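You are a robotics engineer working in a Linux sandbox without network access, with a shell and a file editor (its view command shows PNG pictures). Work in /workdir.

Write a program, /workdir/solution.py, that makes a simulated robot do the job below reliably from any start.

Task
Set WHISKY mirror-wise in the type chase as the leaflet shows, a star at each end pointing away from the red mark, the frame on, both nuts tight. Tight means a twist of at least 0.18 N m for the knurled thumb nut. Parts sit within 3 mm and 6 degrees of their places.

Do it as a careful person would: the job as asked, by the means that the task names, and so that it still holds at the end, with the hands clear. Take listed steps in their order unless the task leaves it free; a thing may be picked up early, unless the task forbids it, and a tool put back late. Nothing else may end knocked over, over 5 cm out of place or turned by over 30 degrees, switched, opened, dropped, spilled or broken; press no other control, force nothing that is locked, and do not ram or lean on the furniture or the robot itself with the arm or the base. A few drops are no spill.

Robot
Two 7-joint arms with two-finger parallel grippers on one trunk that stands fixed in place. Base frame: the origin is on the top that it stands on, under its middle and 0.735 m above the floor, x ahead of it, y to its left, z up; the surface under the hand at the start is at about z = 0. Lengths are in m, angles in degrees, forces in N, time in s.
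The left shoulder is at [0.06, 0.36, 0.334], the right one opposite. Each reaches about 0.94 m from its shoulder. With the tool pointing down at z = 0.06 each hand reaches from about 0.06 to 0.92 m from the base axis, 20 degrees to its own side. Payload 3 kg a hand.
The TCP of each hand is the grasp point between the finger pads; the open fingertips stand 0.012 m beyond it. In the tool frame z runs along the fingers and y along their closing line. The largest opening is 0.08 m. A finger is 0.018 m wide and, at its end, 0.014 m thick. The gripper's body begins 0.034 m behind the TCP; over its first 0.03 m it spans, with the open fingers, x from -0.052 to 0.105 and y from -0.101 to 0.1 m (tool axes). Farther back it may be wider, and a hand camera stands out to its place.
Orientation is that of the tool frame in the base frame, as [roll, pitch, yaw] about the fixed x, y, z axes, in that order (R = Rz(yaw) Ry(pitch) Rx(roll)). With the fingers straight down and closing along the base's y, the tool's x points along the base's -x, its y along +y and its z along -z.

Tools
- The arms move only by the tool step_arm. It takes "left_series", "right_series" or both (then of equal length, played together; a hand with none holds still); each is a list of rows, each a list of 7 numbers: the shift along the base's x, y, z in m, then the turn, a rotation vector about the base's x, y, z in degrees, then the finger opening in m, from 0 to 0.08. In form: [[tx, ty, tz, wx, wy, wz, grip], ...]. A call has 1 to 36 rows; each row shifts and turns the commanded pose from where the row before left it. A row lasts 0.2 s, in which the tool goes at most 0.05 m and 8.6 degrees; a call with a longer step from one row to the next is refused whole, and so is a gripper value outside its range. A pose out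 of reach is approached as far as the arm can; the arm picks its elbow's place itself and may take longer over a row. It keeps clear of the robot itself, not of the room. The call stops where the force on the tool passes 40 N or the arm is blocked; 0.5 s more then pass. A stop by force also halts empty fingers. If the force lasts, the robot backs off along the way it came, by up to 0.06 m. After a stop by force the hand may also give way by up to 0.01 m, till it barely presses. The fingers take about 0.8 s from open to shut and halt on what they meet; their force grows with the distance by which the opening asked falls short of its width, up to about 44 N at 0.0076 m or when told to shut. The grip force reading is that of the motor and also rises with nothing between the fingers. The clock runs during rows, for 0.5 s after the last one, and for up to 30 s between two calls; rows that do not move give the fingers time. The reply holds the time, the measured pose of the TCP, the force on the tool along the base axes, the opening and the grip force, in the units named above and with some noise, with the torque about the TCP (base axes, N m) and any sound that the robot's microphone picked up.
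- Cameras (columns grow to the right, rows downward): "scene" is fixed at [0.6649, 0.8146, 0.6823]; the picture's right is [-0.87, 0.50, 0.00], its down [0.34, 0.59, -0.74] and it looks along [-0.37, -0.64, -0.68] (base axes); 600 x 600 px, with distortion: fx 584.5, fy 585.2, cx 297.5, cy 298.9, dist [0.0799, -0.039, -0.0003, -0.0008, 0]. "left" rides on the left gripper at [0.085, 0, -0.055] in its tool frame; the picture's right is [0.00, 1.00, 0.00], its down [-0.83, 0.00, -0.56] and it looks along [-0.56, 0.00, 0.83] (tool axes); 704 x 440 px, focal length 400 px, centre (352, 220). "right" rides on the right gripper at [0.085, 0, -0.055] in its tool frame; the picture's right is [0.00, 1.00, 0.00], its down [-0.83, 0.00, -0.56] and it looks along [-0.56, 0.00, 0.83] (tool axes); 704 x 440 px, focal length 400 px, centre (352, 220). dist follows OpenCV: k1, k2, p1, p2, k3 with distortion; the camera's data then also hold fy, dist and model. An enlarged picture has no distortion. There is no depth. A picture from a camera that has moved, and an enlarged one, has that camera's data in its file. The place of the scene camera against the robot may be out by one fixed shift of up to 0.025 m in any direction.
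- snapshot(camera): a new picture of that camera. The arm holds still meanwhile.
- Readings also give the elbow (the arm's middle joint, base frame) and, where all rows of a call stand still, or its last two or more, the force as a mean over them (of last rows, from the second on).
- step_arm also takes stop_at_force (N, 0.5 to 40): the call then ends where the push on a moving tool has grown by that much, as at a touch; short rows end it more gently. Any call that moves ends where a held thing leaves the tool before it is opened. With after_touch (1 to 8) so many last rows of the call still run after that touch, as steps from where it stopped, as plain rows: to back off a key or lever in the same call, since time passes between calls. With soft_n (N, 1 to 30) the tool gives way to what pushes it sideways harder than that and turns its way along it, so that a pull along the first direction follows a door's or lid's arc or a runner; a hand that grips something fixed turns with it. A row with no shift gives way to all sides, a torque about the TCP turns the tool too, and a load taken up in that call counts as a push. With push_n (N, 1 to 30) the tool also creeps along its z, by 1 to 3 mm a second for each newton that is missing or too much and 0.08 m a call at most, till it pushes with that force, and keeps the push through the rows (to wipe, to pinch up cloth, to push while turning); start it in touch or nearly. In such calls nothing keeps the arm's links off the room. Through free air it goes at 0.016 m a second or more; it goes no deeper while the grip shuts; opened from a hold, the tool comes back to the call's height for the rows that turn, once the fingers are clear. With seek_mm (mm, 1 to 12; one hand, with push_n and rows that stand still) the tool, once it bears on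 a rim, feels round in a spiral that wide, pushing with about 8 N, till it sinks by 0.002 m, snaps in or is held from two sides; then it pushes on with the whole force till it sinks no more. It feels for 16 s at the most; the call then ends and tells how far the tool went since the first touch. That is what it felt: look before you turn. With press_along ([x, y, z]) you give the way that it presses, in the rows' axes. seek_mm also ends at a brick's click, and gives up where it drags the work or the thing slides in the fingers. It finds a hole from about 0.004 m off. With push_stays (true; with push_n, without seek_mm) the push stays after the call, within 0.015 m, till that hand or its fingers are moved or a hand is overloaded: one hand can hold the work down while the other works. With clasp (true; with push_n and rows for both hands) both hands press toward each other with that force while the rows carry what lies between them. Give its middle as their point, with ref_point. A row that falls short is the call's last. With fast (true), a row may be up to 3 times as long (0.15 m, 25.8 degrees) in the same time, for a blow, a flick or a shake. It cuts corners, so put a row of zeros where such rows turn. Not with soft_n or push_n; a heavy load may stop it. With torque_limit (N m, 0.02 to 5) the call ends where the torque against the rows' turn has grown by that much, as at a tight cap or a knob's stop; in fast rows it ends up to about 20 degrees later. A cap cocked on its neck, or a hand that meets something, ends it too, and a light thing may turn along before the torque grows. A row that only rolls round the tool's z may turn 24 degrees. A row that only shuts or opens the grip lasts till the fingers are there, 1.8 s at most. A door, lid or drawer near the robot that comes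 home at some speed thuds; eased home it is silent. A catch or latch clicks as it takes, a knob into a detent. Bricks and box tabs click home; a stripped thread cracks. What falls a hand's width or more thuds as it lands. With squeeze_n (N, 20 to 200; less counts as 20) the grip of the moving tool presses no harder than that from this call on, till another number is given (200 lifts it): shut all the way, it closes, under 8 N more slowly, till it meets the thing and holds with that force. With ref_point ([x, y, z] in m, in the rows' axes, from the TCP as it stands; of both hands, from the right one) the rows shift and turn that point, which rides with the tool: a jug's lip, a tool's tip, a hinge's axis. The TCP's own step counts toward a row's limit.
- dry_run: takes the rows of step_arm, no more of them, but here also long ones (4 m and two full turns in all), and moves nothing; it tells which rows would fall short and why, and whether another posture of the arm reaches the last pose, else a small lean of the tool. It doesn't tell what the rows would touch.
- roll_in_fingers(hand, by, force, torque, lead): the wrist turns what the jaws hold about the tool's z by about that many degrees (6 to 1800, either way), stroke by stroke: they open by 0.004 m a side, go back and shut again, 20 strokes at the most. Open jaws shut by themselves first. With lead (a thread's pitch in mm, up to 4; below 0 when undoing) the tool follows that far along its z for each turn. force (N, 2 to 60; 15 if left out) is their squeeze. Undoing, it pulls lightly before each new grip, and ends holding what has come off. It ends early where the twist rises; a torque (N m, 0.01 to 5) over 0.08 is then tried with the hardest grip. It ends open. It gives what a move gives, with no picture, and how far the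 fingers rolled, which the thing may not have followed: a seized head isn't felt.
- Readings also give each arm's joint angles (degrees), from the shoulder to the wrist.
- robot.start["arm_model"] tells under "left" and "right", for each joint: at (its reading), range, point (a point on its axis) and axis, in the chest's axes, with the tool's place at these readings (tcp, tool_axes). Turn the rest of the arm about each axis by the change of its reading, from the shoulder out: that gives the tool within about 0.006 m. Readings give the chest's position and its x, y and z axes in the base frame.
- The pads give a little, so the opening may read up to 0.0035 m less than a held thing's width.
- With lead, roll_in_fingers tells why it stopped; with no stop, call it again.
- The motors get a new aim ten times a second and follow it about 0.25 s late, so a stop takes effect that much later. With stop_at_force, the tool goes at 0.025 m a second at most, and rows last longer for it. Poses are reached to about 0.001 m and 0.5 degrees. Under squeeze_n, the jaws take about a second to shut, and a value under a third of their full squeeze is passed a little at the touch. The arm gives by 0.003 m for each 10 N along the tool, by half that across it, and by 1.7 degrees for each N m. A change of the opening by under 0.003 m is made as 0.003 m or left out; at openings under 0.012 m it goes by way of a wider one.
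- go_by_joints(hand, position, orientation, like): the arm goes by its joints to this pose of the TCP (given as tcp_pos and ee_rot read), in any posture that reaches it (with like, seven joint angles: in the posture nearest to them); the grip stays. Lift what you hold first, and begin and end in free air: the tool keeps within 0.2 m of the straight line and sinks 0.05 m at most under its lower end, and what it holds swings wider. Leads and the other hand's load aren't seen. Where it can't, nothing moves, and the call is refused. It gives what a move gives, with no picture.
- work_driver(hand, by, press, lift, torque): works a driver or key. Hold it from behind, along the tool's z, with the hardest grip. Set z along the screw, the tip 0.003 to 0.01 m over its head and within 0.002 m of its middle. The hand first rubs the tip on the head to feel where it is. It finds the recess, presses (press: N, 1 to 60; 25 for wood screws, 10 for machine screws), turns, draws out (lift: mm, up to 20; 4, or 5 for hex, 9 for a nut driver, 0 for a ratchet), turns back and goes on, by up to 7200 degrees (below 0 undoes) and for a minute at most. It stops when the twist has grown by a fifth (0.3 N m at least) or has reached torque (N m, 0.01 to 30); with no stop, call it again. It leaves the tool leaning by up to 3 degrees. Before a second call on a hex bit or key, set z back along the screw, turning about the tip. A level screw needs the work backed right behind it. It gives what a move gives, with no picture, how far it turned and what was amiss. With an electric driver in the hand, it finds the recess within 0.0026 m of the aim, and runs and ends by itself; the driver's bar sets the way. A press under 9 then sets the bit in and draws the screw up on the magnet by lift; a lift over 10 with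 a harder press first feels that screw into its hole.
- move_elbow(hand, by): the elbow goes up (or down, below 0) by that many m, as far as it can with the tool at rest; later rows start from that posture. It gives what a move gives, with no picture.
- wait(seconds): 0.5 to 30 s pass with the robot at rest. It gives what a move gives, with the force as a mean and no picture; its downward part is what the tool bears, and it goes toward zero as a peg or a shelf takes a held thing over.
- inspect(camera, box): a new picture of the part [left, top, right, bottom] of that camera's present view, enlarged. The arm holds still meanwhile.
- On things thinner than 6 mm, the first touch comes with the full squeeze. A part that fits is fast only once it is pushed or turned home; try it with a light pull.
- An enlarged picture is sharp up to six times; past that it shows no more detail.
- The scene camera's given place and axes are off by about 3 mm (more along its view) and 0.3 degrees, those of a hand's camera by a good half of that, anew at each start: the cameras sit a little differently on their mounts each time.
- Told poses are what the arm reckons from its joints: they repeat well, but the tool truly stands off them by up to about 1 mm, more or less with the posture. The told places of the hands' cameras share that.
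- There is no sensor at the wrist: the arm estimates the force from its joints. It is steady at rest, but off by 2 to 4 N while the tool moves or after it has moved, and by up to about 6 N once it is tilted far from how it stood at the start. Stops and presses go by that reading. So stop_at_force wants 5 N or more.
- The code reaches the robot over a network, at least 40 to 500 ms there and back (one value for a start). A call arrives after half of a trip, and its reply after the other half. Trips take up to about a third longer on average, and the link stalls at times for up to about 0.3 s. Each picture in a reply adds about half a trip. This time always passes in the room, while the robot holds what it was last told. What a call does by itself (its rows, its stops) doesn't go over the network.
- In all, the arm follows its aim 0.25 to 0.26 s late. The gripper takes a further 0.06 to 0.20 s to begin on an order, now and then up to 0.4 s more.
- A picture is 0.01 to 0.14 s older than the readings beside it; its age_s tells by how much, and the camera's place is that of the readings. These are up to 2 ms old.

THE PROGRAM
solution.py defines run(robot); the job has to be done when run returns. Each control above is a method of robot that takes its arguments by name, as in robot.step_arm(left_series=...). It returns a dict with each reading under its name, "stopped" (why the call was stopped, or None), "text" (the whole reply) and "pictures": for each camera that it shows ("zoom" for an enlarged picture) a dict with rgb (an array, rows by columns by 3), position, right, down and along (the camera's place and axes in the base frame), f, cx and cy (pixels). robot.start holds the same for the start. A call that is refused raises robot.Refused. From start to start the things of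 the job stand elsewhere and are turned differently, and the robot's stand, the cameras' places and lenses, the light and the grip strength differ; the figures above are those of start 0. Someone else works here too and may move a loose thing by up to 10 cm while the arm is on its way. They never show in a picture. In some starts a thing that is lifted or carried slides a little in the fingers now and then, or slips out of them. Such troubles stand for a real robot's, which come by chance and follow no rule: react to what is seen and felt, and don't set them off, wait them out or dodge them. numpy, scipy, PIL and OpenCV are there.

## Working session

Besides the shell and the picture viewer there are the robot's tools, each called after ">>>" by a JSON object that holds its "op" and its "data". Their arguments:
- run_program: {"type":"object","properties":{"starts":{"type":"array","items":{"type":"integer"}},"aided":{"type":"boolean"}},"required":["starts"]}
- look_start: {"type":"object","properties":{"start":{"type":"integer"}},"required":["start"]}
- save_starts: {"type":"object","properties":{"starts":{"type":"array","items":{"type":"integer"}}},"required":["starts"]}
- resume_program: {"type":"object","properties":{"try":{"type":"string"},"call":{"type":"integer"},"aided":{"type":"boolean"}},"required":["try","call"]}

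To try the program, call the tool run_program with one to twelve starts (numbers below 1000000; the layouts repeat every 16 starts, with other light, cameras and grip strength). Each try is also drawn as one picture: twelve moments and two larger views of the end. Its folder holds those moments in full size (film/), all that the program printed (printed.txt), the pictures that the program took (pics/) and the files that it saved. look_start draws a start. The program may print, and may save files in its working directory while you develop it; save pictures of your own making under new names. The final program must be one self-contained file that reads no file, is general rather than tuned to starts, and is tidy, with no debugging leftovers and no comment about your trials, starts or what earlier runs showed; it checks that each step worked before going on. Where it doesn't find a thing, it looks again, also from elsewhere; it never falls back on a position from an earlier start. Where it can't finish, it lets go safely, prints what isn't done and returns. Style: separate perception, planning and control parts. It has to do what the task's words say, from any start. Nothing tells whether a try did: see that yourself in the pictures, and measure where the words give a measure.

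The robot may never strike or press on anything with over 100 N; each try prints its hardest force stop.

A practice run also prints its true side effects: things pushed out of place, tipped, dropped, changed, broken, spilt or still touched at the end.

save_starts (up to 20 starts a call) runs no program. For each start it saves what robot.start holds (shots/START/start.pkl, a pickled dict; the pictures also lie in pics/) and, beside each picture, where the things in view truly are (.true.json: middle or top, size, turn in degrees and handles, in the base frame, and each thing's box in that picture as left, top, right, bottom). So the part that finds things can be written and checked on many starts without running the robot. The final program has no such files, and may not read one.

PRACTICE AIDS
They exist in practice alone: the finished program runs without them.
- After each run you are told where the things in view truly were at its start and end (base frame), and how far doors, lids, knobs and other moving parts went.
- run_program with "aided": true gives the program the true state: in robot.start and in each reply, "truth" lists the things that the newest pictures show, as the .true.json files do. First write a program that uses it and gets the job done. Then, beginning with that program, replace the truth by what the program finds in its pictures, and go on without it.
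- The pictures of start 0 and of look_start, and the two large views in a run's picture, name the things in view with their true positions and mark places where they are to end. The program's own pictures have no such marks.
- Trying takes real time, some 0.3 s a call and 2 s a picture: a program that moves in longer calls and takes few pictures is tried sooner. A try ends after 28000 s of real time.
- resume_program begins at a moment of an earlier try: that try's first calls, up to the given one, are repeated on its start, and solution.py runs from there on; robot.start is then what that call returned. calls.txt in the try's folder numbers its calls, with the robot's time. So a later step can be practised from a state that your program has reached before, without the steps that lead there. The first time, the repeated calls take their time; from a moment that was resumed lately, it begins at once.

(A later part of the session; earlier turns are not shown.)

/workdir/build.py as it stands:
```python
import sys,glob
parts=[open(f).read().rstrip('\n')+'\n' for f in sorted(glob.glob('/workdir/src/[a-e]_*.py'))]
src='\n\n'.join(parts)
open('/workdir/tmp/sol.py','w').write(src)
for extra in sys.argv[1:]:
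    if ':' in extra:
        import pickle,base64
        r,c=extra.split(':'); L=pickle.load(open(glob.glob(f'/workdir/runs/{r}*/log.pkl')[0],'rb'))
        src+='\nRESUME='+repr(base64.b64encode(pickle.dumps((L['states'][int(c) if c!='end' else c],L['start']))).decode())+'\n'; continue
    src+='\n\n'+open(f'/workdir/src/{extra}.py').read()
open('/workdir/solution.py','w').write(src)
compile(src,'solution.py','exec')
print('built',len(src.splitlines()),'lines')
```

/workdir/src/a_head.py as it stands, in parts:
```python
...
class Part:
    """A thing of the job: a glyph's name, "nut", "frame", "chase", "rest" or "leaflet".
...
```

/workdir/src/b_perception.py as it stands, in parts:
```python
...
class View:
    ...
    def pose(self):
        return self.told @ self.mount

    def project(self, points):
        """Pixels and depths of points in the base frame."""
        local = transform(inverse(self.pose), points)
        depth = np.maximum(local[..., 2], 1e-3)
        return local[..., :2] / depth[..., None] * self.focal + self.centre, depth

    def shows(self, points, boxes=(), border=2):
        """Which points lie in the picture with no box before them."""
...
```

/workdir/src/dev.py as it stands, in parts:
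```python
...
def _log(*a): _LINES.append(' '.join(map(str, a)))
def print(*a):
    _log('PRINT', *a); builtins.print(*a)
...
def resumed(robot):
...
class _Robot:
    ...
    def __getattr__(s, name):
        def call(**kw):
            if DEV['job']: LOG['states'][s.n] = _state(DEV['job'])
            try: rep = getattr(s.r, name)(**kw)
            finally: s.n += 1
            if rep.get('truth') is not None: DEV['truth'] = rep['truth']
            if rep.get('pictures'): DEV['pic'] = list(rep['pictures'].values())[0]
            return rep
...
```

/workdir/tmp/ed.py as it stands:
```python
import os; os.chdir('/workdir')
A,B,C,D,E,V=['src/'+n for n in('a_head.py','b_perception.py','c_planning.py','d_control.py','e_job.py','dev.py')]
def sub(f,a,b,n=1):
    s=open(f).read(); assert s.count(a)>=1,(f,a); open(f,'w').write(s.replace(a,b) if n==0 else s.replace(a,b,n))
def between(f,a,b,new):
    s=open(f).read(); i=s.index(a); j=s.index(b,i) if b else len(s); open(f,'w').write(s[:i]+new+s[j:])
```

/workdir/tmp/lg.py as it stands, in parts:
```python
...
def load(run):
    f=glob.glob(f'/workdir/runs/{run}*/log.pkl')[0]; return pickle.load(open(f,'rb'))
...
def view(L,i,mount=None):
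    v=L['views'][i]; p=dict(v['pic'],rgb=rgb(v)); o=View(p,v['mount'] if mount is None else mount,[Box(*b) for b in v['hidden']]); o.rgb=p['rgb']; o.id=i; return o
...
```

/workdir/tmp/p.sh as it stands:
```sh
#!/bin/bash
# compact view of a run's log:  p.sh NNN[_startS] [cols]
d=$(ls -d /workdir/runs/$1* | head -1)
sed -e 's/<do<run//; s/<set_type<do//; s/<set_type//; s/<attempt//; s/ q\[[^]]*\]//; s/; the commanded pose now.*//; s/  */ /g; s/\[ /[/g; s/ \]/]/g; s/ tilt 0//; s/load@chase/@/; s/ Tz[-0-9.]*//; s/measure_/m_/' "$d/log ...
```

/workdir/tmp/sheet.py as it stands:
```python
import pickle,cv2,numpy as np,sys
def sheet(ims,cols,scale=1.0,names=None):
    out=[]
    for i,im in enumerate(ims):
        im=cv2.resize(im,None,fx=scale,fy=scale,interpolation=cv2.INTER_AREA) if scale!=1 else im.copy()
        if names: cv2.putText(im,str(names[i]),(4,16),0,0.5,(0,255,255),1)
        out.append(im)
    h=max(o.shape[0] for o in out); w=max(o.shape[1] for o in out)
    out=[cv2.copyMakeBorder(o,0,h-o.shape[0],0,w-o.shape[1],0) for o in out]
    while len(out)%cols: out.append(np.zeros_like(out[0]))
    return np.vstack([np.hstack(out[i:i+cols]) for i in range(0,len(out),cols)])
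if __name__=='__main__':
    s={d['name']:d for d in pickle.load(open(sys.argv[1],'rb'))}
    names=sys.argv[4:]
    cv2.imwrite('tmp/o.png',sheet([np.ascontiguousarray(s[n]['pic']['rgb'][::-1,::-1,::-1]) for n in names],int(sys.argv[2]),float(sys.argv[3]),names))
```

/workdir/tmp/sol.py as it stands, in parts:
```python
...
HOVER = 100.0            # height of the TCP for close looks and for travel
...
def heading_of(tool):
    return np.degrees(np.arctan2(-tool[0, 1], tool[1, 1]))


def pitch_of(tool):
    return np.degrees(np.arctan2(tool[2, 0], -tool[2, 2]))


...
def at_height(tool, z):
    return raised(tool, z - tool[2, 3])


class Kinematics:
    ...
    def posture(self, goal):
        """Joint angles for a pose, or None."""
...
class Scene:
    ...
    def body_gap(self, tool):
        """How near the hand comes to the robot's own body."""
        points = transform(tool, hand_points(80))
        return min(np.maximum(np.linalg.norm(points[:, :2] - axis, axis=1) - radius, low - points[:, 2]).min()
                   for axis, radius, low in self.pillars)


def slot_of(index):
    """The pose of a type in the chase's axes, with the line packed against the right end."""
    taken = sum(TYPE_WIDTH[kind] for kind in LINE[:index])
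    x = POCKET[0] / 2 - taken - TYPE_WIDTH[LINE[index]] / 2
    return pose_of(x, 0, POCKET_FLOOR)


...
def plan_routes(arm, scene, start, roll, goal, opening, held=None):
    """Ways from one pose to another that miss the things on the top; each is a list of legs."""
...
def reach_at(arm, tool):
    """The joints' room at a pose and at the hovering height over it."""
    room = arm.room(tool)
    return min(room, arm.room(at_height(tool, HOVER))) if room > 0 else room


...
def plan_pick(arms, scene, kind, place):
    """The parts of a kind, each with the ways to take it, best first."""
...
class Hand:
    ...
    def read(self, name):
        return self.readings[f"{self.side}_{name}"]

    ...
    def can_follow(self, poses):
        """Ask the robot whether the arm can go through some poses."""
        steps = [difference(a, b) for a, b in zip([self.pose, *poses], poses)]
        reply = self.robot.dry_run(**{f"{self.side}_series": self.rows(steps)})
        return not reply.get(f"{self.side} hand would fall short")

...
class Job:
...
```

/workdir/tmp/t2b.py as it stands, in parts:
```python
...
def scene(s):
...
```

```bash
cd /workdir; cp -r src src_v2
for s in 3 4 5; do echo == $s; tmp/p.sh 027_start$s 190 | grep -B7 -A1 'PRINT Setback' | head -60; done
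```

```text
== 3
 fit5 star m_loose<take<take_any move [0.19 -0.16 -0. -0. -0. -1.26] support [0.64 0.71 0.67 0.72 0.66 0.4] truth 1.5 -0.3 -0.0 yaw 0.7
#45 68s r follow<take<take_any n4 [322.3 324.4 70.2] h4.6 p0.3 F[0.6, -1.7, -0.1] w38.1 
#46 71s r feel_to<take<take_any n10 [322.1 324.3 32.1] h4.6 p-0.1 F[1.4, -0.2, 1.1] w38.1 
#47 73s r settle<take<take_any n5 [323.4 324.7 32.2] h5.1 p-0.1 F[0.4, -0.4, 0.6] w38.1 
#48 75s r settle<take<take_any n5 [322.4 325.4 32.1] h4.6 p-0.1 F[0.4, -1.0, 1.3] w38.1 
#49 76s r shut<take<take_any n2 [322.5 325.5 32.2] h4.6 p-0.1 F[0.7, -0.8, 1.3] w19.7 
#50 78s r lift<take<take_any n7 [322.7 324.9 99.9] h4.6 p-0.1 F[-0.7, 0.1, -0.2] w0.0 !
PRINT Setback: the star slipped out of the fingers.
#52 84s r follow<go_by<travel n23 [359.3 -220.5 479.8] h25.1 p0.1 F[0.6, -0.4, 0.2] w0.0 
--
#87 133s r shut<take<take_any n2 [323. 324.9 32.4] h4.7 p0.2 F[0.3, 0.0, 0.4] w19.7 
#88 136s r lift<take<take_any n7 [323.5 324.7 100.1] h4.7 p0.2 F[0.1, -1.8, -1.8] w19.7 @ [52.93 -74.51 68.1 -0.1 0.2 134.86] 
#90 143s r follow<go_by<travel n33 [365. 259.5 100.1] h-129.9 p-0.1 F[-0.3, -0.8, -1.8] w19.7 @ [75.94 -0.59 68.1 0.2 -0.1 0.26] 
 fit9 star m_load<aim move [-0.98 0.68 -4.03 0. -0.11 0.] support [0.78 0.78 0.79 0.77 0.6 0.44] truth 0.1 1.6 -0.4 yaw -0.0 tilt 1
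 fit10 chase m_chase<aim move [1.46 3.64 -0.21 0. -0. 0.11] support [0.83 0.8 0.78 0.71 0.74 0.86] truth -0.7 1.7 -0.2 yaw -0.0
#93 148s r feel_to n10 [368.9 257.4 60.6] h-129.9 p-0.1 F[-0.9, -0.3, -1.0] w19.7 @ [72.6 0.64 24.57 0.2 -0.21 0.14] 
 fit11 star m_load<aim move [-0.49 0.07 0.49 -0. -1.31 0.] support [0.79 0.74 0.81 0.72 0.67 0.41] truth -0.1 1.8 0.1 yaw 0.1 tilt 1
PRINT Setback: the star has slid in the fingers.
#95 150s r lift<set_down<recover n5 [369.2 258.3 100.2] h-130.0 p-0.1 F[-0.4, 0.1, -0.7] w19.7 @ [71.22 0.37 64.66 0.2 -1.51 0.04] 
--
 fit71 star m_loose<take<take_any move [-0.41 0.09 -0. -0. -0. 0.54] support [0.63 0.77 0.67 0.76 0.68 0.43] truth 0.1 -0.4 -0.0 yaw 0.5
#324 560s l follow<take<take_any n4 [526.3 555.9 69.7] h90.7 p0.1 F[-1.0, -2.4, 1.3] w37.7 
#325 563s l feel_to<take<take_any n10 [526.9 556.1 32.6] h90.2 p-0.2 F[-0.9, -0.3, 1.2] w37.7 
#326 565s l settle<take<take_any n5 [527. 555.9 32.6] h90.2 p-0.2 F[-0.9, -0.4, 1.2] w37.7 
#327 567s l settle<take<take_any n5 [526.2 556.7 31.7] h90.7 p0.1 F[-0.9, -0.2, 1.4] w37.7 
#328 568s l shut<take<take_any n2 [525.5 556. 31.6] h90.7 p0.1 F[-1.5, -1.0, 1.1] w19.7 
#329 570s l lift<take<take_any n7 [526.4 556.4 91.1] h90.7 p0.0 F[-1.5, -2.4, 0.4] w0.0 !
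PRINT Setback: the star slipped out of the fingers.
#330 571s l lift<recover n3 [526.5 556.5 99.8] h90.7 p0.1 F[-2.0, -2.0, 0.6] w0.0 
== 4
 fit54 Y m_loose<take<take_any move [0.2 -0.27 -0. 0. -0. 2.84] support [0.87 0.68 0.71 0.62 0.84 0.3] truth 0.0 0.6 -0.0 yaw -0.2
#222 350s r follow<take<take_any n4 [188.6 287. 70.] h-165.1 p-30.2 F[0.0, -2.4, -0.1] w37.6 
#223 353s r feel_to<take<take_any n10 [188.5 286.9 31.9] h-165.1 p-30.2 F[0.6, -0.2, 0.4] w37.6 
#224 354s r shut<take<take_any n2 [188.5 287. 32.] h-165.1 p-30.2 F[0.8, 0.0, 0.5] w19.8 
#225 356s r lift<take<take_any n7 [188.1 287.3 100.] h-165.1 p-30.2 F[0.6, -1.0, -2.5] w19.8 @ [155.89 -165.05 68. 0.2 -0.09 -116.9] 
#228 360s r follow<go_by<travel n7 [223.1 293.1 100.4] h163.2 p-29.9 F[-1.9, -0.1, -0.8] w19.8 @ [126.01 -145.77 68.4 -0.1 0.35 -148.65] 
#230 365s r follow<go_by<travel n16 [331.3 301.5 100.1] h67.4 p-30.1 F[-0.2, -1.0, -0.5] w0.0 !
PRINT Setback: the Y slipped out of the fingers.
#232 370s r follow<go_by<travel n22 [358.7 -221.4 479.8] h25.2 p-0.2 F[0.6, -1.0, -1.0] w0.0 
--
 seen chase 0.89 [415.59 268.26 0. 0. -0. -138.18] truth 0.6 0.6 0.0 yaw -0.2
 seen leaflet 0.99 [536.63 84.24 -0. 0. 0. -137.14] 
 seen frame 0.72 [496.68 176.68 14. 0. 0. 40.99] truth 0.5 0.0 0.0 yaw -0.0
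 seen star 1.82 [326.87 528.58 -0. -0. -0. -173.14] truth 0.2 0.4 -0.0 yaw -0.1
 seen nut 0.88 [354.61 70.06 -0. 0. -0. 0.] truth -1.5 -0.7 -0.0 yaw -9.0
 seen nut 0.86 [225.33 168.86 0. -0. 0. -0.] truth -0.7 0.1 0.0 yaw 8.0
 seen nut 0.34 [51.05 276.01 -0. 0. -0. 0.] truth -122.1 164.8 -0.0 yaw 8.0
PRINT Setback: no Y was found that a hand can take.
#284 424s l follow<go_by<travel n19 [439.9 209.8 395.6] h-45.0 p0.0 F[-1.3, 0.4, 1.8] w79.7 
--
 seen chase 0.89 [415.57 268.14 0. 0. -0. -138.14] truth 0.7 0.7 0.0 yaw -0.1
 seen leaflet 0.99 [536.63 84.24 -0. 0. 0. -137.14] 
 seen frame 0.72 [496.69 176.61 14. 0. 0. 40.99] truth 0.5 0.1 0.0 yaw -0.0
 seen star 1.79 [326.85 528.62 -0. -0. -0. -173.19] truth 0.2 0.4 -0.0 yaw -0.2
 seen nut 0.88 [354.96 69.97 -0. 0. -0. 0.] truth -1.2 -0.9 -0.0 yaw -9.0
 seen nut 0.87 [225.22 168.69 0. -0. 0. -0.] truth -0.8 0.0 0.0 yaw 8.0
 seen nut 0.30 [50.58 275.69 -0. -0. -0. 0.] truth -122.7 164.6 -0.0 yaw 8.0
PRINT Setback: no Y was found that a hand can take.
#334 473s l follow<go_by<travel n19 [439.5 209.7 395.1] h-44.6 p-0.2 F[-0.9, 1.1, 0.2] w79.7 
--
 seen chase 0.89 [415.5 268.17 0. 0. -0. -138.15] truth 0.8 0.7 0.0 yaw -0.1
 seen leaflet 0.99 [536.63 84.24 -0. 0. 0. -137.14] 
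 seen frame 0.71 [496.49 176.61 14. 0. 0. 41.02] truth 0.6 -0.0 0.0 yaw 0.0
 seen star 1.82 [326.58 528.44 -0. -0. -0. -173.13] truth 0.5 0.5 -0.0 yaw -0.1
 seen nut 0.87 [354.65 69.92 -0. 0. -0. 0.] truth -1.5 -0.9 -0.0 yaw -9.0
 seen nut 0.86 [225.11 168.9 0. -0. 0. -0.] truth -0.9 0.2 0.0 yaw 8.0
 seen nut 0.34 [51.86 276.32 -0. 0. 0. 0.] truth -121.3 164.7 -0.0 yaw 8.0
PRINT Setback: no Y was found that a hand can take.
#383 521s l follow<go_by<travel n19 [439.9 209.9 395.] h-44.6 p0.2 F[-0.3, 1.6, -0.1] w79.7 
--
 seen chase 0.89 [415.51 268.29 0. 0. -0. -138.18] truth 0.7 0.6 0.0 yaw -0.2
 seen leaflet 0.99 [536.63 84.24 -0. 0. 0. -137.14] 
 seen frame 0.72 [496.58 176.69 14. 0. 0. 40.99] truth 0.5 -0.0 0.0 yaw -0.0
 seen star 1.81 [326.86 528.31 -0. -0. -0. -173.26] truth 0.2 0.7 -0.0 yaw -0.3
 seen nut 0.88 [354.66 70.11 -0. 0. -0. 0.] truth -1.5 -0.7 -0.0 yaw -9.0
 seen nut 0.88 [225.15 168.89 0. -0. 0. -0.] truth -0.8 0.2 0.0 yaw 8.0
 seen nut 0.33 [51.65 276.27 -0. 0. 0. -0.] truth -121.5 164.8 -0.0 yaw 8.0
PRINT Setback: no Y was found that a hand can take.
#432 569s l follow<go_by<travel n19 [440. 210.7 394.7] h-44.8 p0.0 F[-1.8, 1.5, 2.3] w79.7 
--
 seen chase 0.89 [415.49 268.18 0. 0. -0. -138.18] truth 0.8 0.6 0.0 yaw -0.2
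 seen leaflet 0.99 [536.63 84.24 -0. 0. 0. -137.14] 
 seen frame 0.73 [496.55 176.56 14. 0. -0. 40.99] truth 0.6 0.0 0.0 yaw -0.0
 seen star 1.80 [326.58 528.53 -0. -0. -0. -173.2] truth 0.5 0.4 -0.0 yaw -0.2
 seen nut 0.87 [354.79 70.17 -0. 0. -0. 0.] truth -1.3 -0.6 -0.0 yaw -9.0
 seen nut 0.86 [225.65 169.18 0. -0. -0. -0.] truth -0.3 0.3 0.0 yaw 8.0
 seen nut 0.33 [51.97 275.97 -0. 0. 0. -0.] truth -121.3 164.4 -0.0 yaw 8.0
PRINT Setback: no Y was found that a hand can take.
PRINT Stopped: too many setbacks. Not done: type 7 (Y), type 8 (star), the frame, putting on the right nut, tightening the right nut, putting on the left nut, tightening the left nut.
== 5
 fit52 Y m_loose<take<take_any move [-0.24 -0.02 -0. 0. -0. 2.99] support [0.63 0.82 0.66 0.77 0.66 0.44] truth 1.2 -0.1 -0.0 yaw -0.0
#208 328s r follow<take<take_any n4 [231. 100.8 70.3] h129.0 p-0.1 F[1.7, 1.8, 1.6] w37.7 
#209 331s r feel_to<take<take_any n10 [230.7 100.9 32.] h129.0 p0.2 F[-0.5, 1.3, 1.5] w37.7 
#210 332s r shut<take<take_any n2 [230.7 100.9 32.] h129.0 p0.1 F[-0.6, 1.3, 1.6] w19.7 
#211 334s r lift<take<take_any n7 [230.8 100.5 99.7] h129.0 p0.2 F[-1.4, 0.0, -1.6] w19.7 @ [204.41 -35.08 67.7 0.2 0.2 -102.28] 
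#213 339s r follow<go_by<travel n17 [419.1 279.3 99.7] h-128.5 p0.0 F[-2.2, 0.2, -1.7] w19.7 @ [-52.22 0.49 67.7 -0.1 -0. 0.22] 
 fit53 Y m_load<aim move [-1.57 -0.4 0.77 -0. -0.75 0.] support [0.7 0.82 0.73 0.78 0.72 0.43] truth -0.6 -1.3 1.5 yaw -0.5
PRINT Setback: the Y has slid in the fingers.
#216 345s r follow<go_by<travel n25 [297.9 259.6 99.7] h68.8 p0.7 F[0.1, -0.1, -0.7] w19.7 @ [39.4 -80.82 68.48 -0.2 -0.05 -162.48] 
--
#266 422s r settle n5 [419.9 280.5 43.6] h-128.6 p0.7 F[-1.4, 0.9, 0.1] w19.7 @ [-54.44 -0.27 12.44 0.1 -0.06 0.03] 
#267 423s r settle n5 [420.1 280.2 43.5] h-128.6 p0.6 F[-0.8, 0.5, -2.3] w19.7 @ [-54.27 -0.14 12.35 -0.3 -0.16 0.04] 
#268 425s r feel_to n6 [419.4 278.5 42.8] h-128.6 p0.7 F[-2.2, 2.0, -1.5] w19.7 @ [-52.56 0.59 11.64 0.1 -0.06 0.03] 
#269 426s r open<let_go n1 [419.4 278.6 42.9] h-128.6 p0.7 F[-1.9, 2.2, 0.1] w33.6 
#270 428s r lift<let_go n6 [419. 278.6 99.5] h-128.6 p0.7 F[-0.8, -0.1, 0.3] w33.6 
 fit63 chase m_chase<let_go move [-0.33 0.04 0.84 -0. -0. -0.07] support [0.49 0.77 0.69 0.68 0.55 0.79] truth -1.7 -0.6 0.8 yaw 0.3
 fit64 Y m_member<let_go move [1.04 0.26 0. 0. 0. 0.03] support [0.28 0.71 0.27 0.64 0.26 0.33] truth -0.4 -0.8 0.8 yaw 0.3
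PRINT Setback: no star was found that a hand can take.
#285 437s r follow<go_by<travel n31 [359.3 -220.7 479.1] h25.5 p-0.1 F[0.0, -0.2, 0.4] w40.8 
--
 seen chase 0.89 [386.26 237.99 0. 0. 0. -128.9] truth -1.3 -0.0 0.0 yaw 0.1
 seen leaflet 0.95 [553.86 90.51 0. 0. -0. -130.7] truth 4.8 -0.2 0.0 yaw -0.7
 seen frame 0.74 [559.23 231.86 14. -0. 0. 49.93] truth -0.8 -0.4 0.0 yaw -0.1
 seen star 1.70 [273.3 406.61 -0. -0. 0. 30.26] truth 1.1 1.2 -0.0 yaw 0.3
 seen nut 0.82 [374.66 82.05 -0. 0. -0. 0.] truth 1.0 -0.5 -0.0 yaw -13.0
 seen nut 0.79 [356.1 27.3 -0. 0. -0. 0.] truth -0.7 1.1 -0.0 yaw 9.0
#308 464s l follow<go_by<travel n17 [330. 681.9 449.9] h50.3 p0.1 F[0.8, -1.2, -1.1] w79.9 
PRINT Setback: no star was found that a hand can take.
#322 467s r follow<go_by<travel n3 [359.4 -220.7 479.9] h25.0 p0.0 F[0.5, 0.3, -0.8] w40.8 
--
 seen chase 0.89 [386.42 237.82 0. 0. 0. -128.92] truth -1.3 0.2 0.0 yaw 0.1
 seen leaflet 0.95 [553.86 90.51 0. 0. -0. -130.7] truth 4.8 -0.2 0.0 yaw -0.7
 seen frame 0.74 [559.33 231.64 14. 0. 0. 49.86] truth -0.7 -0.2 0.0 yaw -0.1
 seen star 1.71 [273.18 406.65 -0. -0. 0. 30.31] truth 1.0 1.3 -0.0 yaw 0.3
 seen nut 0.85 [356.32 27.01 -0. 0. -0. 0.] truth -0.4 1.0 -0.0 yaw 9.0
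 seen nut 0.80 [374.81 81.69 -0. 0. -0. 0.] truth 0.6 -0.3 -0.0 yaw -13.0
#345 492s l follow<go_by<travel n17 [329.5 681.3 449.4] h50.1 p0.3 F[1.1, -1.1, -0.3] w79.9 
PRINT Setback: no star was found that a hand can take.
#359 495s r follow<go_by<travel n1 [359.3 -220.6 480.] h25.1 p0.0 F[-0.2, -0.8, -0.2] w40.8 
--
 seen chase 0.89 [386.47 237.88 0. 0. 0. -128.95] truth -1.4 0.2 0.0 yaw 0.0
 seen leaflet 0.95 [553.86 90.51 0. 0. -0. -130.7] truth 4.8 -0.2 0.0 yaw -0.7
 seen frame 0.75 [559.53 231.52 14. 0. 0. 49.87] truth -0.7 0.1 0.0 yaw -0.1
 seen star 1.69 [273.38 406.69 -0. -0. 0. 30.23] truth 1.2 1.3 -0.0 yaw 0.2
 seen nut 0.85 [355.89 26.73 -0. 0. -0. 0.] truth -0.5 0.5 -0.0 yaw 9.0
 seen nut 0.81 [374.43 81.47 -0. 0. -0. 0.] truth 0.7 0.1 -0.0 yaw -13.0
#382 521s l follow<go_by<travel n17 [330.2 680.9 450.] h49.7 p-0.3 F[0.8, 0.7, -0.7] w79.9 
PRINT Setback: no star was found that a hand can take.
#396 524s r follow<go_by<travel n1 [359.3 -220.7 480.] h25.0 p0.0 F[-1.1, -0.6, -1.0] w40.8 
```

View /workdir/runs/027_start2/film.png

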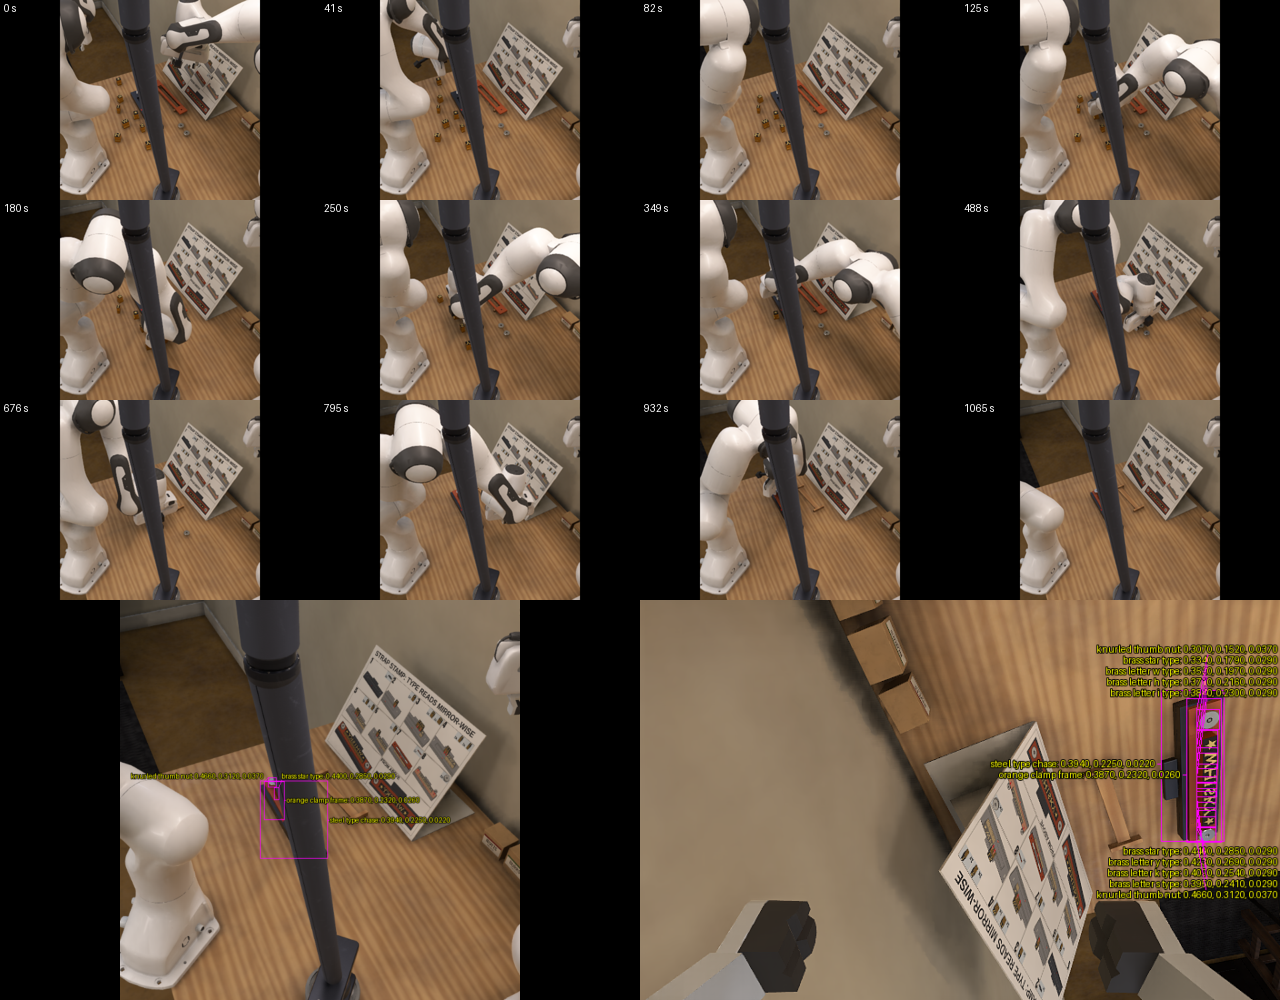

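```bash
cd /workdir && tmp/p.sh 027_start5 170 | sed -n '/#270 /,/#300 /p' | head -20; tmp/p.sh 027_start5 170 | sed -n '/#396 /,/#450 /p' | grep -v seen | head -50; sed -n 272,288p runs/027_start5/calls.txt
```

```text
#270 428s r lift<let_go n6 [419. 278.6 99.5] h-128.6 p0.7 F[-0.8, -0.1, 0.3] w33.6 
 fit63 chase m_chase<let_go move [-0.33 0.04 0.84 -0. -0. -0.07] support [0.49 0.77 0.69 0.68 0.55 0.79] truth -1.7 -0.6 0.8 yaw 0.3
 fit64 Y m_member<let_go move [1.04 0.26 0. 0. 0. 0.03] support [0.28 0.71 0.27 0.64 0.26 0.33] truth -0.4 -0.8 0.8 yaw 0.3
PRINT Setback: no star was found that a hand can take.
#285 437s r follow<go_by<travel n31 [359.3 -220.7 479.1] h25.5 p-0.1 F[0.0, -0.2, 0.4] w40.8 
#287 441s l follow<go_by<travel n18 [440.2 209.8 395.7] h-45.0 p-0.1 F[-0.1, 0.8, -0.8] w79.9 
#290 444s l follow<go_by<travel n8 [287.9 122.3 357.] h-45.1 p34.1 F[0.5, 1.6, 0.5] w79.9 
#296 449s l follow<go_by<travel n8 [408. 241.8 356.5] h-45.1 p34.2 F[-0.8, -1.4, -0.2] w79.9 
#302 454s l follow<go_by<travel n8 [528.5 361.9 357.] h-45.1 p33.9 F[-0.4, -0.8, -0.8] w79.9 
 fit65 chase confirm<survey<recover move [0.34 0.53 0. -0. 0. -0.2] support [0.5 0.69 0.46 0.65 0.49 0.72] truth -1.3 -0.0 0.0 yaw 0.1
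 fit66 frame find_frame<survey<recover move [-1.06 0.21 0. -0. 0. -1.07] support [0.77 0.64 0.59 0.61 0.6 0.65] truth -0.8 -0.4 0.0 yaw -0.1
 fit67 frame find_frame<survey<recover move [-2.42 -4.56 0. -0. -0. -0.91] support [0.33 0.49 0.41 0.52 0.35 0.47] truth 0.5 4.4 -14.0 yaw 0.1
 seen chase 0.89 [386.26 237.99 0. 0. 0. -128.9] truth -1.3 -0.0 0.0 yaw 0.1
 seen leaflet 0.95 [553.86 90.51 0. 0. -0. -130.7] truth 4.8 -0.2 0.0 yaw -0.7
 seen frame 0.74 [559.23 231.86 14. -0. 0. 49.93] truth -0.8 -0.4 0.0 yaw -0.1
 seen star 1.70 [273.3 406.61 -0. -0. 0. 30.26] truth 1.1 1.2 -0.0 yaw 0.3
 seen nut 0.82 [374.66 82.05 -0. 0. -0. 0.] truth 1.0 -0.5 -0.0 yaw -13.0
 seen nut 0.79 [356.1 27.3 -0. 0. -0. 0.] truth -0.7 1.1 -0.0 yaw 9.0
#308 464s l follow<go_by<travel n17 [330. 681.9 449.9] h50.3 p0.1 F[0.8, -1.2, -1.1] w79.9 
PRINT Setback: no star was found that a hand can take.
#396 524s r follow<go_by<travel n1 [359.3 -220.7 480.] h25.0 p0.0 F[-1.1, -0.6, -1.0] w40.8 
#398 528s l follow<go_by<travel n18 [440.7 210.7 394.8] h-44.6 p0.3 F[0.3, 0.3, -0.8] w79.9 
#401 531s l follow<go_by<travel n8 [287.4 121.8 357.1] h-45.1 p34.1 F[-0.8, 0.8, 0.0] w79.9 
#408 538s l follow<go_by<travel n8 [408.2 242.3 357.] h-45.1 p33.8 F[0.6, 0.1, -1.9] w79.9 
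#414 543s l follow<go_by<travel n8 [527.9 362.2 356.6] h-45.3 p34.0 F[0.8, -1.0, -0.2] w79.9 
 fit74 chase confirm<survey<recover move [0.11 0.15 0. 0. 0. 0.03] support [0.51 0.69 0.5 0.69 0.51 0.7] truth -1.3 0.3 0.0 yaw 0.1
 fit75 frame find_frame<survey<recover move [0.72 -1.16 0. 0. 0. 1.84] support [0.76 0.53 0.5 0.49 0.52 0.51] truth -0.6 0.3 0.0 yaw -0.2
 fit76 frame find_frame<survey<recover move [0.12 -5.39 0. -0. -0. 2.18] support [0.39 0.43 0.36 0.45 0.31 0.41] truth 0.1 4.5 -14.0 yaw 0.2
#420 552s l follow<go_by<travel n17 [330.9 681.5 449.8] h50.0 p0.1 F[0.5, -0.7, -0.1] w79.9 
#423 560s r follow<go_by<travel n28 [273.7 406.6 99.5] h-149.8 p-0.1 F[-0.5, 0.6, 0.7] w37.7 
 fit77 star m_loose<take<take_any move [0.08 -0.2 -0. -0. 0. 0.55] support [0.68 0.84 0.69 0.79 0.63 0.49] truth -0.5 1.8 -0.0 yaw 0.5
#425 562s r follow<take<take_any n4 [271.8 406.6 70.2] h-149.3 p0.3 F[-1.6, -0.8, 1.5] w37.7 
#426 565s r feel_to<take<take_any n10 [271.1 406.4 32.2] h-149.6 p0.0 F[-1.2, 0.9, 0.1] w37.7 
#427 566s r shut<take<take_any n2 [271.8 406. 31.6] h-149.6 p0.0 F[-0.5, 0.1, 0.9] w19.7 
#428 569s r lift<take<take_any n7 [271.7 406.3 99.9] h-149.6 p-0.1 F[-2.2, 1.3, -1.7] w19.7 @ [-59. -195.33 67.9 0.1 0.1 159.32] 
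#430 574s r follow<go_by<travel n24 [433.4 295.7 100.] h51.4 p0.0 F[-2.1, 1.5, -1.1] w19.7 @ [-74.58 -0.14 68. -0.3 -0. 0.32] 
 fit78 star m_load<aim move [0.42 -0.87 1.26 -0. 0.55 -0.] support [0.86 0.83 0.86 0.8 0.76 0.47] truth -0.4 -1.2 1.3 yaw 0.4
 fit79 chase m_chase<aim move [0.51 -1.47 0.34 -0. 0. 0.18] support [0.81 0.82 0.8 0.74 0.8 0.89] truth -0.8 -1.1 0.3 yaw 0.3
#432 578s r feel_to n11 [434.3 298.7 55.7] h50.9 p0.4 F[0.3, 0.0, -1.2] w19.7 @ [-77.36 -0.1 24.95 0.4 0.15 -0.35] 
 fit80 star m_load<aim move [-0.47 0.2 -0.03 -0. 0.02 -0.] support [0.59 0.75 0.76 0.77 0.72 0.38] truth -0.6 -0.7 0.9 yaw -0.1 tilt 1
 fit81 chase m_chase<aim move [0.06 0.35 0.08 0. 0. 0.14] support [0.72 0.8 0.77 0.68 0.77 0.84] truth -0.7 -0.8 0.1 yaw 0.4
#434 579s r feel_to n5 [433.6 296.8 55.7] h51.4 p0.6 F[0.7, 0.3, 0.2] w19.7 @ [-75.85 0.31 24.93 -0.1 -0.03 0.01] 
#435 581s r settle n5 [432.5 297. 55.] h51.4 p0.6 F[-0.2, -1.3, -1.5] w19.7 @ [-75.32 -0.67 24.23 -0.1 -0.03 0.01] 
#436 583s r settle n5 [432.6 296.1 55.8] h51.4 p0.6 F[0.3, 0.8, -0.1] w19.7 @ [-74.68 -0.03 25.03 -0.1 -0.03 0.01] 
#437 586s r feel_to n11 [432.7 296.3 42.3] h51.4 p0.6 F[-0.7, 0.4, -3.1] w19.7 @ [-74.9 -0.08 11.53 -0.1 -0.03 0.01] 
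#438 587s r settle n5 [432.7 296.3 42.3] h51.4 p0.6 F[-0.8, 0.6, -3.1] w19.7 @ [-74.9 -0.08 11.53 -0.1 -0.03 0.01] 
#439 589s r settle n5 [432.7 296.2 42.8] h51.4 p0.6 F[0.0, 0.4, -2.7] w19.7 @ [-74.82 -0.02 12.03 -0.1 -0.03 0.01] 
#440 590s r feel_to n3 [432.7 296.2 42.2] h51.4 p0.6 F[0.9, 0.1, -2.7] w19.7 @ [-74.82 -0.02 11.43 -0.1 -0.03 0.01] 
#441 591s r open<let_go n1 [432.7 296.3 42.3] h51.4 p0.4 F[0.0, -0.9, -1.2] w33.6 
#442 593s r lift<let_go n6 [432.3 296.2 100.3] h51.4 p0.4 F[-0.4, -0.2, -0.8] w33.6 
 fit82 chase m_chase<let_go move [-0.19 -0.02 0.4 -0. 0. -0.13] support [0.78 0.82 0.8 0.78 0.83 0.9] truth -0.9 -0.8 0.4 yaw 0.3
 fit83 star m_member<let_go move [0.63 0. 0. -0. 0. 0.3] support [0.63 0.76 0.64 0.73 0.58 0.31] truth -0.2 -0.8 0.4 yaw 0.6
#445 595s r follow<go_by<travel n6 [372.5 220.7 109.6] h51.4 p0.4 F[-0.7, 0.3, 0.1] w79.9 
 fit84 chase m_chase<check_line<set_frame move [0.11 -0.41 0.52 -0. 0. -0.] support [0.69 0.78 0.78 0.75 0.84 0.8] truth -0.8 -1.2 0.5 yaw 0.3
 fit85 star m_member<check_line<set_frame move [0.71 0.12 -0. 0. 0. -0.08] support [0.65 0.78 0.6 0.8 0.62 0.36] truth -0.1 -0.7 0.5 yaw 0.3
 fit86 W m_member<check_line<set_frame move [1.56 -0.05 -0. -0. 0. -0.48] support [0.52 0.76 0.5 0.73 0.54 0.43] truth 0.4 -0.9 0.5 yaw 0.1
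 fit87 H m_member<check_line<set_frame move [-0.14 -0.08 0. -0. 0. 0.08] support [0.46 0.86 0.46 0.84 0.46 0.36] truth 0.1 1.5 0.5 yaw 0.3
 fit88 I m_member<check_line<set_frame move [1.05 0.25 0. 0. 0. 0.75] support [0.46 0.69 0.45 0.66 0.48 0.11] truth 0.1 1.4 0.5 yaw 0.6
 fit89 S m_member<check_line<set_frame move [0.81 0.2 -0. -0. 0. 0.42] support [0.46 0.64 0.45 0.61 0.51 0.15] truth -0.8 1.2 0.5 yaw -0.2
 fit90 K m_member<check_line<set_frame move [1.08 0.13 0. 0. 0. 0.4] support [0.32 0.59 0.33 0.57 0.31 0.25] truth 0.7 -1.1 0.5 yaw 0.2
 fit91 Y m_member<check_line<set_frame move [-0. 0.05 0. -0. 0. 0.83] support [0.29 0.73 0.3 0.7 0.26 0.23] truth 0.5 -1.3 0.5 yaw 1.1
 fit92 star m_member<check_line<set_frame move [-0.09 -0.06 0. -0. 0. -0.24] support [0.53 0.81 0.58 0.75 0.41 0.3] truth -0.2 -1.2 0.5 yaw 0.3
#448 600s r follow<go_by<travel n20 [358.7 -220.3 479.8] h24.8 p-0.3 F[1.5, 0.8, 1.3] w79.9 
#450 606s l follow<go_by<travel n22 [545.7 214.5 100.2] h50.0 p0.2 F[0.0, 2.0, -1.0] w61.9 
272 428.3 s dry_run
273 428.4 s dry_run
274 428.6 s dry_run
275 428.8 s dry_run
276 428.9 s dry_run
277 429.1 s dry_run
278 429.2 s dry_run
279 429.4 s dry_run
280 429.5 s dry_run
281 429.7 s dry_run
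282 429.9 s dry_run
283 430.0 s dry_run
284 430.1 s dry_run
285 437.0 s step_arm
286 437.1 s dry_run
287 441.4 s step_arm
288 441.5 s snapshot
```

```bash
cd /workdir && cat > tmp/st.py <<'EOF'
from lg import *
def part_(f): return f and Part(f[0],f[1],f[2],tuple(map(part_,f[3])))
class FakeRobot:
    Refused=Exception
def job_at(L,n):
    st=L['states'][n]; start=dict(L['start']); start['pictures']={k:dict(f=f,rgb=np.zeros((440,704,3))) for k,f in start['pictures'].items()}
    r=FakeRobot(); r.start=start; j=Job(r); s=j.scene
    s.chase,s.leaflet,s.rest,s.loose,s.standing=part_(st['chase']),part_(st['leaflet']),part_(st['rest']),[part_(p) for p in st['loose']],st['standing']
    for k,h in j.hands.items(): vars(h).update(st['hands'][k],held=part_(st['hands'][k]['held']))
    return j
EOF
cat > tmp/q.py <<'EOF'
from st import *
L=load('027_start5'); j=job_at(L,310)
for p,g in plan_pick(j.arms,j.scene,'star',slot_of(7)):
    t=g.pose@g.grip; a=j.arms[g.side]
    print(g.side,round(heading_of(t)),round(pitch_of(t)),g.width,g.direct,round(reach_at(a,t)),round(j.scene.body_gap(t)),round(j.scene.body_gap(at_height(t,HOVER))),a.posture(t).round())
EOF
cd tmp && python3 q.py
```

```text
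right -150 0 20.0 True 24 23 23 [  74.   75.    0.   41.    0.   63. -136.]
right 30 0 20.0 True 23 8 8 [74. 76.  0. 41. -0. 64. 44.]
right 120 0 23.1 False 24 16 16 [ 74.  75.   0.  41.  -0.  64. -46.]
```

```bash
cd /workdir && cat > tmp/q.py <<'EOF'
from st import *
L=load('027_start4'); ims=[]
ids=[i for i,v in enumerate(L['views']) if 232<v['call']<284]
for i in ids:
    v=view(L,i); p=np.array([[307,245,12.]])
    if not v.shows(p)[0]: continue
    u=v.project(p)[0][0]; r=v.focal/800*90
    ims.append(cv2.resize(cv2.getRectSubPix(np.ascontiguousarray(v.rgb[...,::-1]),(int(2*r),int(2*r)),tuple(map(float,u))),(450,450),interpolation=cv2.INTER_CUBIC))
    tr=[t for t in L['views'][i]['truth'] if 'letter y' in t['name']]
print(ids,len(ims),tr)
while len(ims)%4: ims.append(ims[0]*0)
cv2.imwrite('o.png',np.vstack([np.hstack(ims[k:k+4]) for k in range(0,len(ims),4)]))
EOF
cd tmp && python3 q.py
```

```text
[40, 41, 42, 43, 44, 45, 46, 47] 4 [{'name': 'brass letter y type', 'centre': [0.307, 0.245, 0.012], 'size': [0.02, 0.026, 0.038], 'yaw': -6.0, 'tilt': 97, 'foot_top_z': [-0.003, 0.027]}]
```

View /workdir/tmp/o.png

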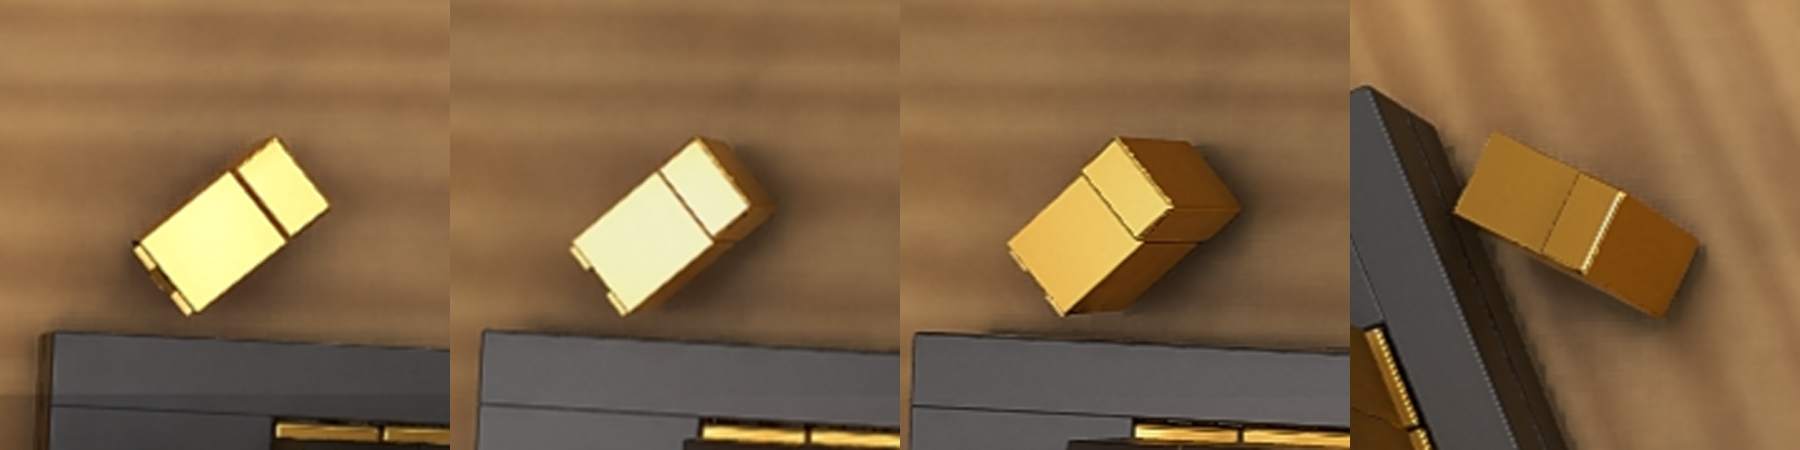

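```bash
cd /workdir && PYTHONPATH=tmp python3 - <<'EOF'
from ed import *
sub(V,"            if rep.get('truth') is not None:","            if name == 'dry_run' and any('fall short' in k and v for k, v in rep.items()): _log(f'#{s.n} DRY', len(list(kw.values())[0]), rep['text'][:420].replace('\\n', ' | '))\n            if rep.get('truth') is not None:")
EOF
cat > src/x1.py <<'EOF'
def experiment(robot):
    job=resumed(robot); hand=job.hand
    _log('RES',hand.read('joint angles'),hand.read('elbow'),job.hands['left'].read('joint angles'),job.hands['left'].read('elbow'))
    for part,grasp in plan_pick(job.arms,job.scene,'star',slot_of(7)):
        tool=grasp.pose@grasp.grip; _log('RES',grasp.side,heading_of(tool))
        for legs in islice(plan_routes(hand.arm, job.scene, hand.pose, hand.read("joint angles")[6], at_height(tool,HOVER),40),2):
            _log('RES',hand.can_follow([p for leg in legs for p in leg[1:]]+[tool]))
EOF
python3 build.py dev 027_start5:271 x1
```

```text
built 1759 lines
```

>>> {"op": "resume_program", "data": {"try": "027_start5", "call": 271, "aided": true}}

```text
start 5: the program ran to its end; ended at 430 s after 7 calls; force stops 0; side effects: none; picture: runs/028_start5/film.png
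truly, at the start (base frame, m): steel type chase middle [0.394, 0.23, 0.022], turned -129.0 degrees; brass star type middle [0.21, 0.196, 0.019], turned -165.0 degrees; brass letter y type middle [0.231, 0.1, 0.019], turned 129.0 degrees; brass letter k type middle [0.278, 0.506, 0.019], turned 114.0 degrees; brass letter s type middle [0.312, 0.3, 0.019], turned -69.0 degrees; brass letter i type middle [0.475, 0.397, 0.019], turned -139.0 degrees; brass letter h type middle [0.108, 0.216, 0.019], turned 81.0 degrees; brass letter w type middle [0.356, 0.329, 0.019], turned 87.0 degrees; brass star type middle [0.273, 0.405, 0.019], turned 30.0 degrees; orange clamp frame middle [0.559, 0.231, 0.018], turned -130.0 degrees; knurled thumb nut middle [0.375, 0.081, 0.007], turned 133.0 degrees; knurled thumb nut middle [0.356, 0.026, 0.007], turned -39.0 degrees; strap stamp leaflet middle [0.631, 0.032, 0.133], turned -130.0 degrees; frame rest middle [0.559, 0.231, 0.007], turned -130.0 degrees; small carton of rivets middle [0.472, -0.249, 0.025], turned -131.0 degrees
truly, at the end (base frame, m): steel type chase middle [0.394, 0.23, 0.022], turned -129.0 degrees; brass star type middle [0.338, 0.179, 0.03], turned -129.0 degrees; brass letter y type middle [0.419, 0.278, 0.03], turned -129.0 degrees; brass letter k type middle [0.406, 0.262, 0.03], turned -129.0 degrees; brass letter s type middle [0.394, 0.247, 0.03], turned 51.0 degrees; brass letter i type middle [0.384, 0.235, 0.03], turned 51.0 degrees; brass letter h type middle [0.372, 0.219, 0.03], turned 51.0 degrees; brass letter w type middle [0.355, 0.199, 0.03], turned -129.0 degrees; brass star type middle [0.273, 0.405, 0.019], turned 30.0 degrees; orange clamp frame middle [0.559, 0.231, 0.018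], turned -130.0 degrees; frame rest middle [0.559, 0.231, 0.007], turned -130.0 degrees; strap stamp leaflet middle [0.631, 0.032, 0.133], turned -130.0 degrees
```

```bash
cd /workdir && cut -c1-480 runs/028_start5/log.txt | head -20
```

```text
RES [40.6, 52.4, 27.1, 79.4, -26.8, 53.8, -157.2] [0.2601, -0.1389, 0.4689] [-44.4, -25.5, -4.5, 127.3, -2.3, 78.2, 2.0] [0.0111, 0.3221, 0.6549]
RES right -149.821443312864
#2 DRY 15 right hand would fall short: row 11, 12, 13, 14, 15 (row 11: the arm would meet the other arm; short by 0.008 m and 1.0 degrees; another posture of the arm reaches the last pose)
RES False
#3 DRY 15 right hand would fall short: row 12, 13, 14, 15 (row 12: the arm would meet the other arm; short by 0.011 m and 0.0 degrees; another posture of the arm reaches the last pose)
RES False
RES right 30.178556687136012
#4 DRY 15 right hand would fall short: row 12, 13, 14, 15 (row 12: the arm would meet the other arm; short by 0.019 m and 19.0 degrees; another posture of the arm reaches the last pose)
RES False
#5 DRY 15 right hand would fall short: row 12, 13, 14, 15 (row 12: the arm would meet the other arm; short by 0.011 m and 0.0 degrees; another posture of the arm reaches the last pose)
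RES False
RES right 120.17855668713598
#6 DRY 15 right hand would fall short: row 11, 12, 13, 14, 15 (row 11: the arm would meet the other arm; short by 0.004 m and 2.0 degrees; another posture of the arm reaches the last pose)
RES False
#7 DRY 15 right hand would fall short: row 12, 13, 14, 15 (row 12: the arm would meet the other arm; short by 0.01 m and 0.0 degrees; no clear posture reaches the last pose from here; it does with the tool turned by [26.0, 15.0, 0.0] degrees about the base axes)
RES False
fitted star [74.86 -0.37 11.    0.    0.    0.13]
fitted W [48.24  0.37 11.   -0.   -0.    0.3 ]
fitted H [23.17  0.52 11.    0.    0.   -0.01]
fitted I [ 2.81  0.26 11.    0.   -0.   -0.37]
```

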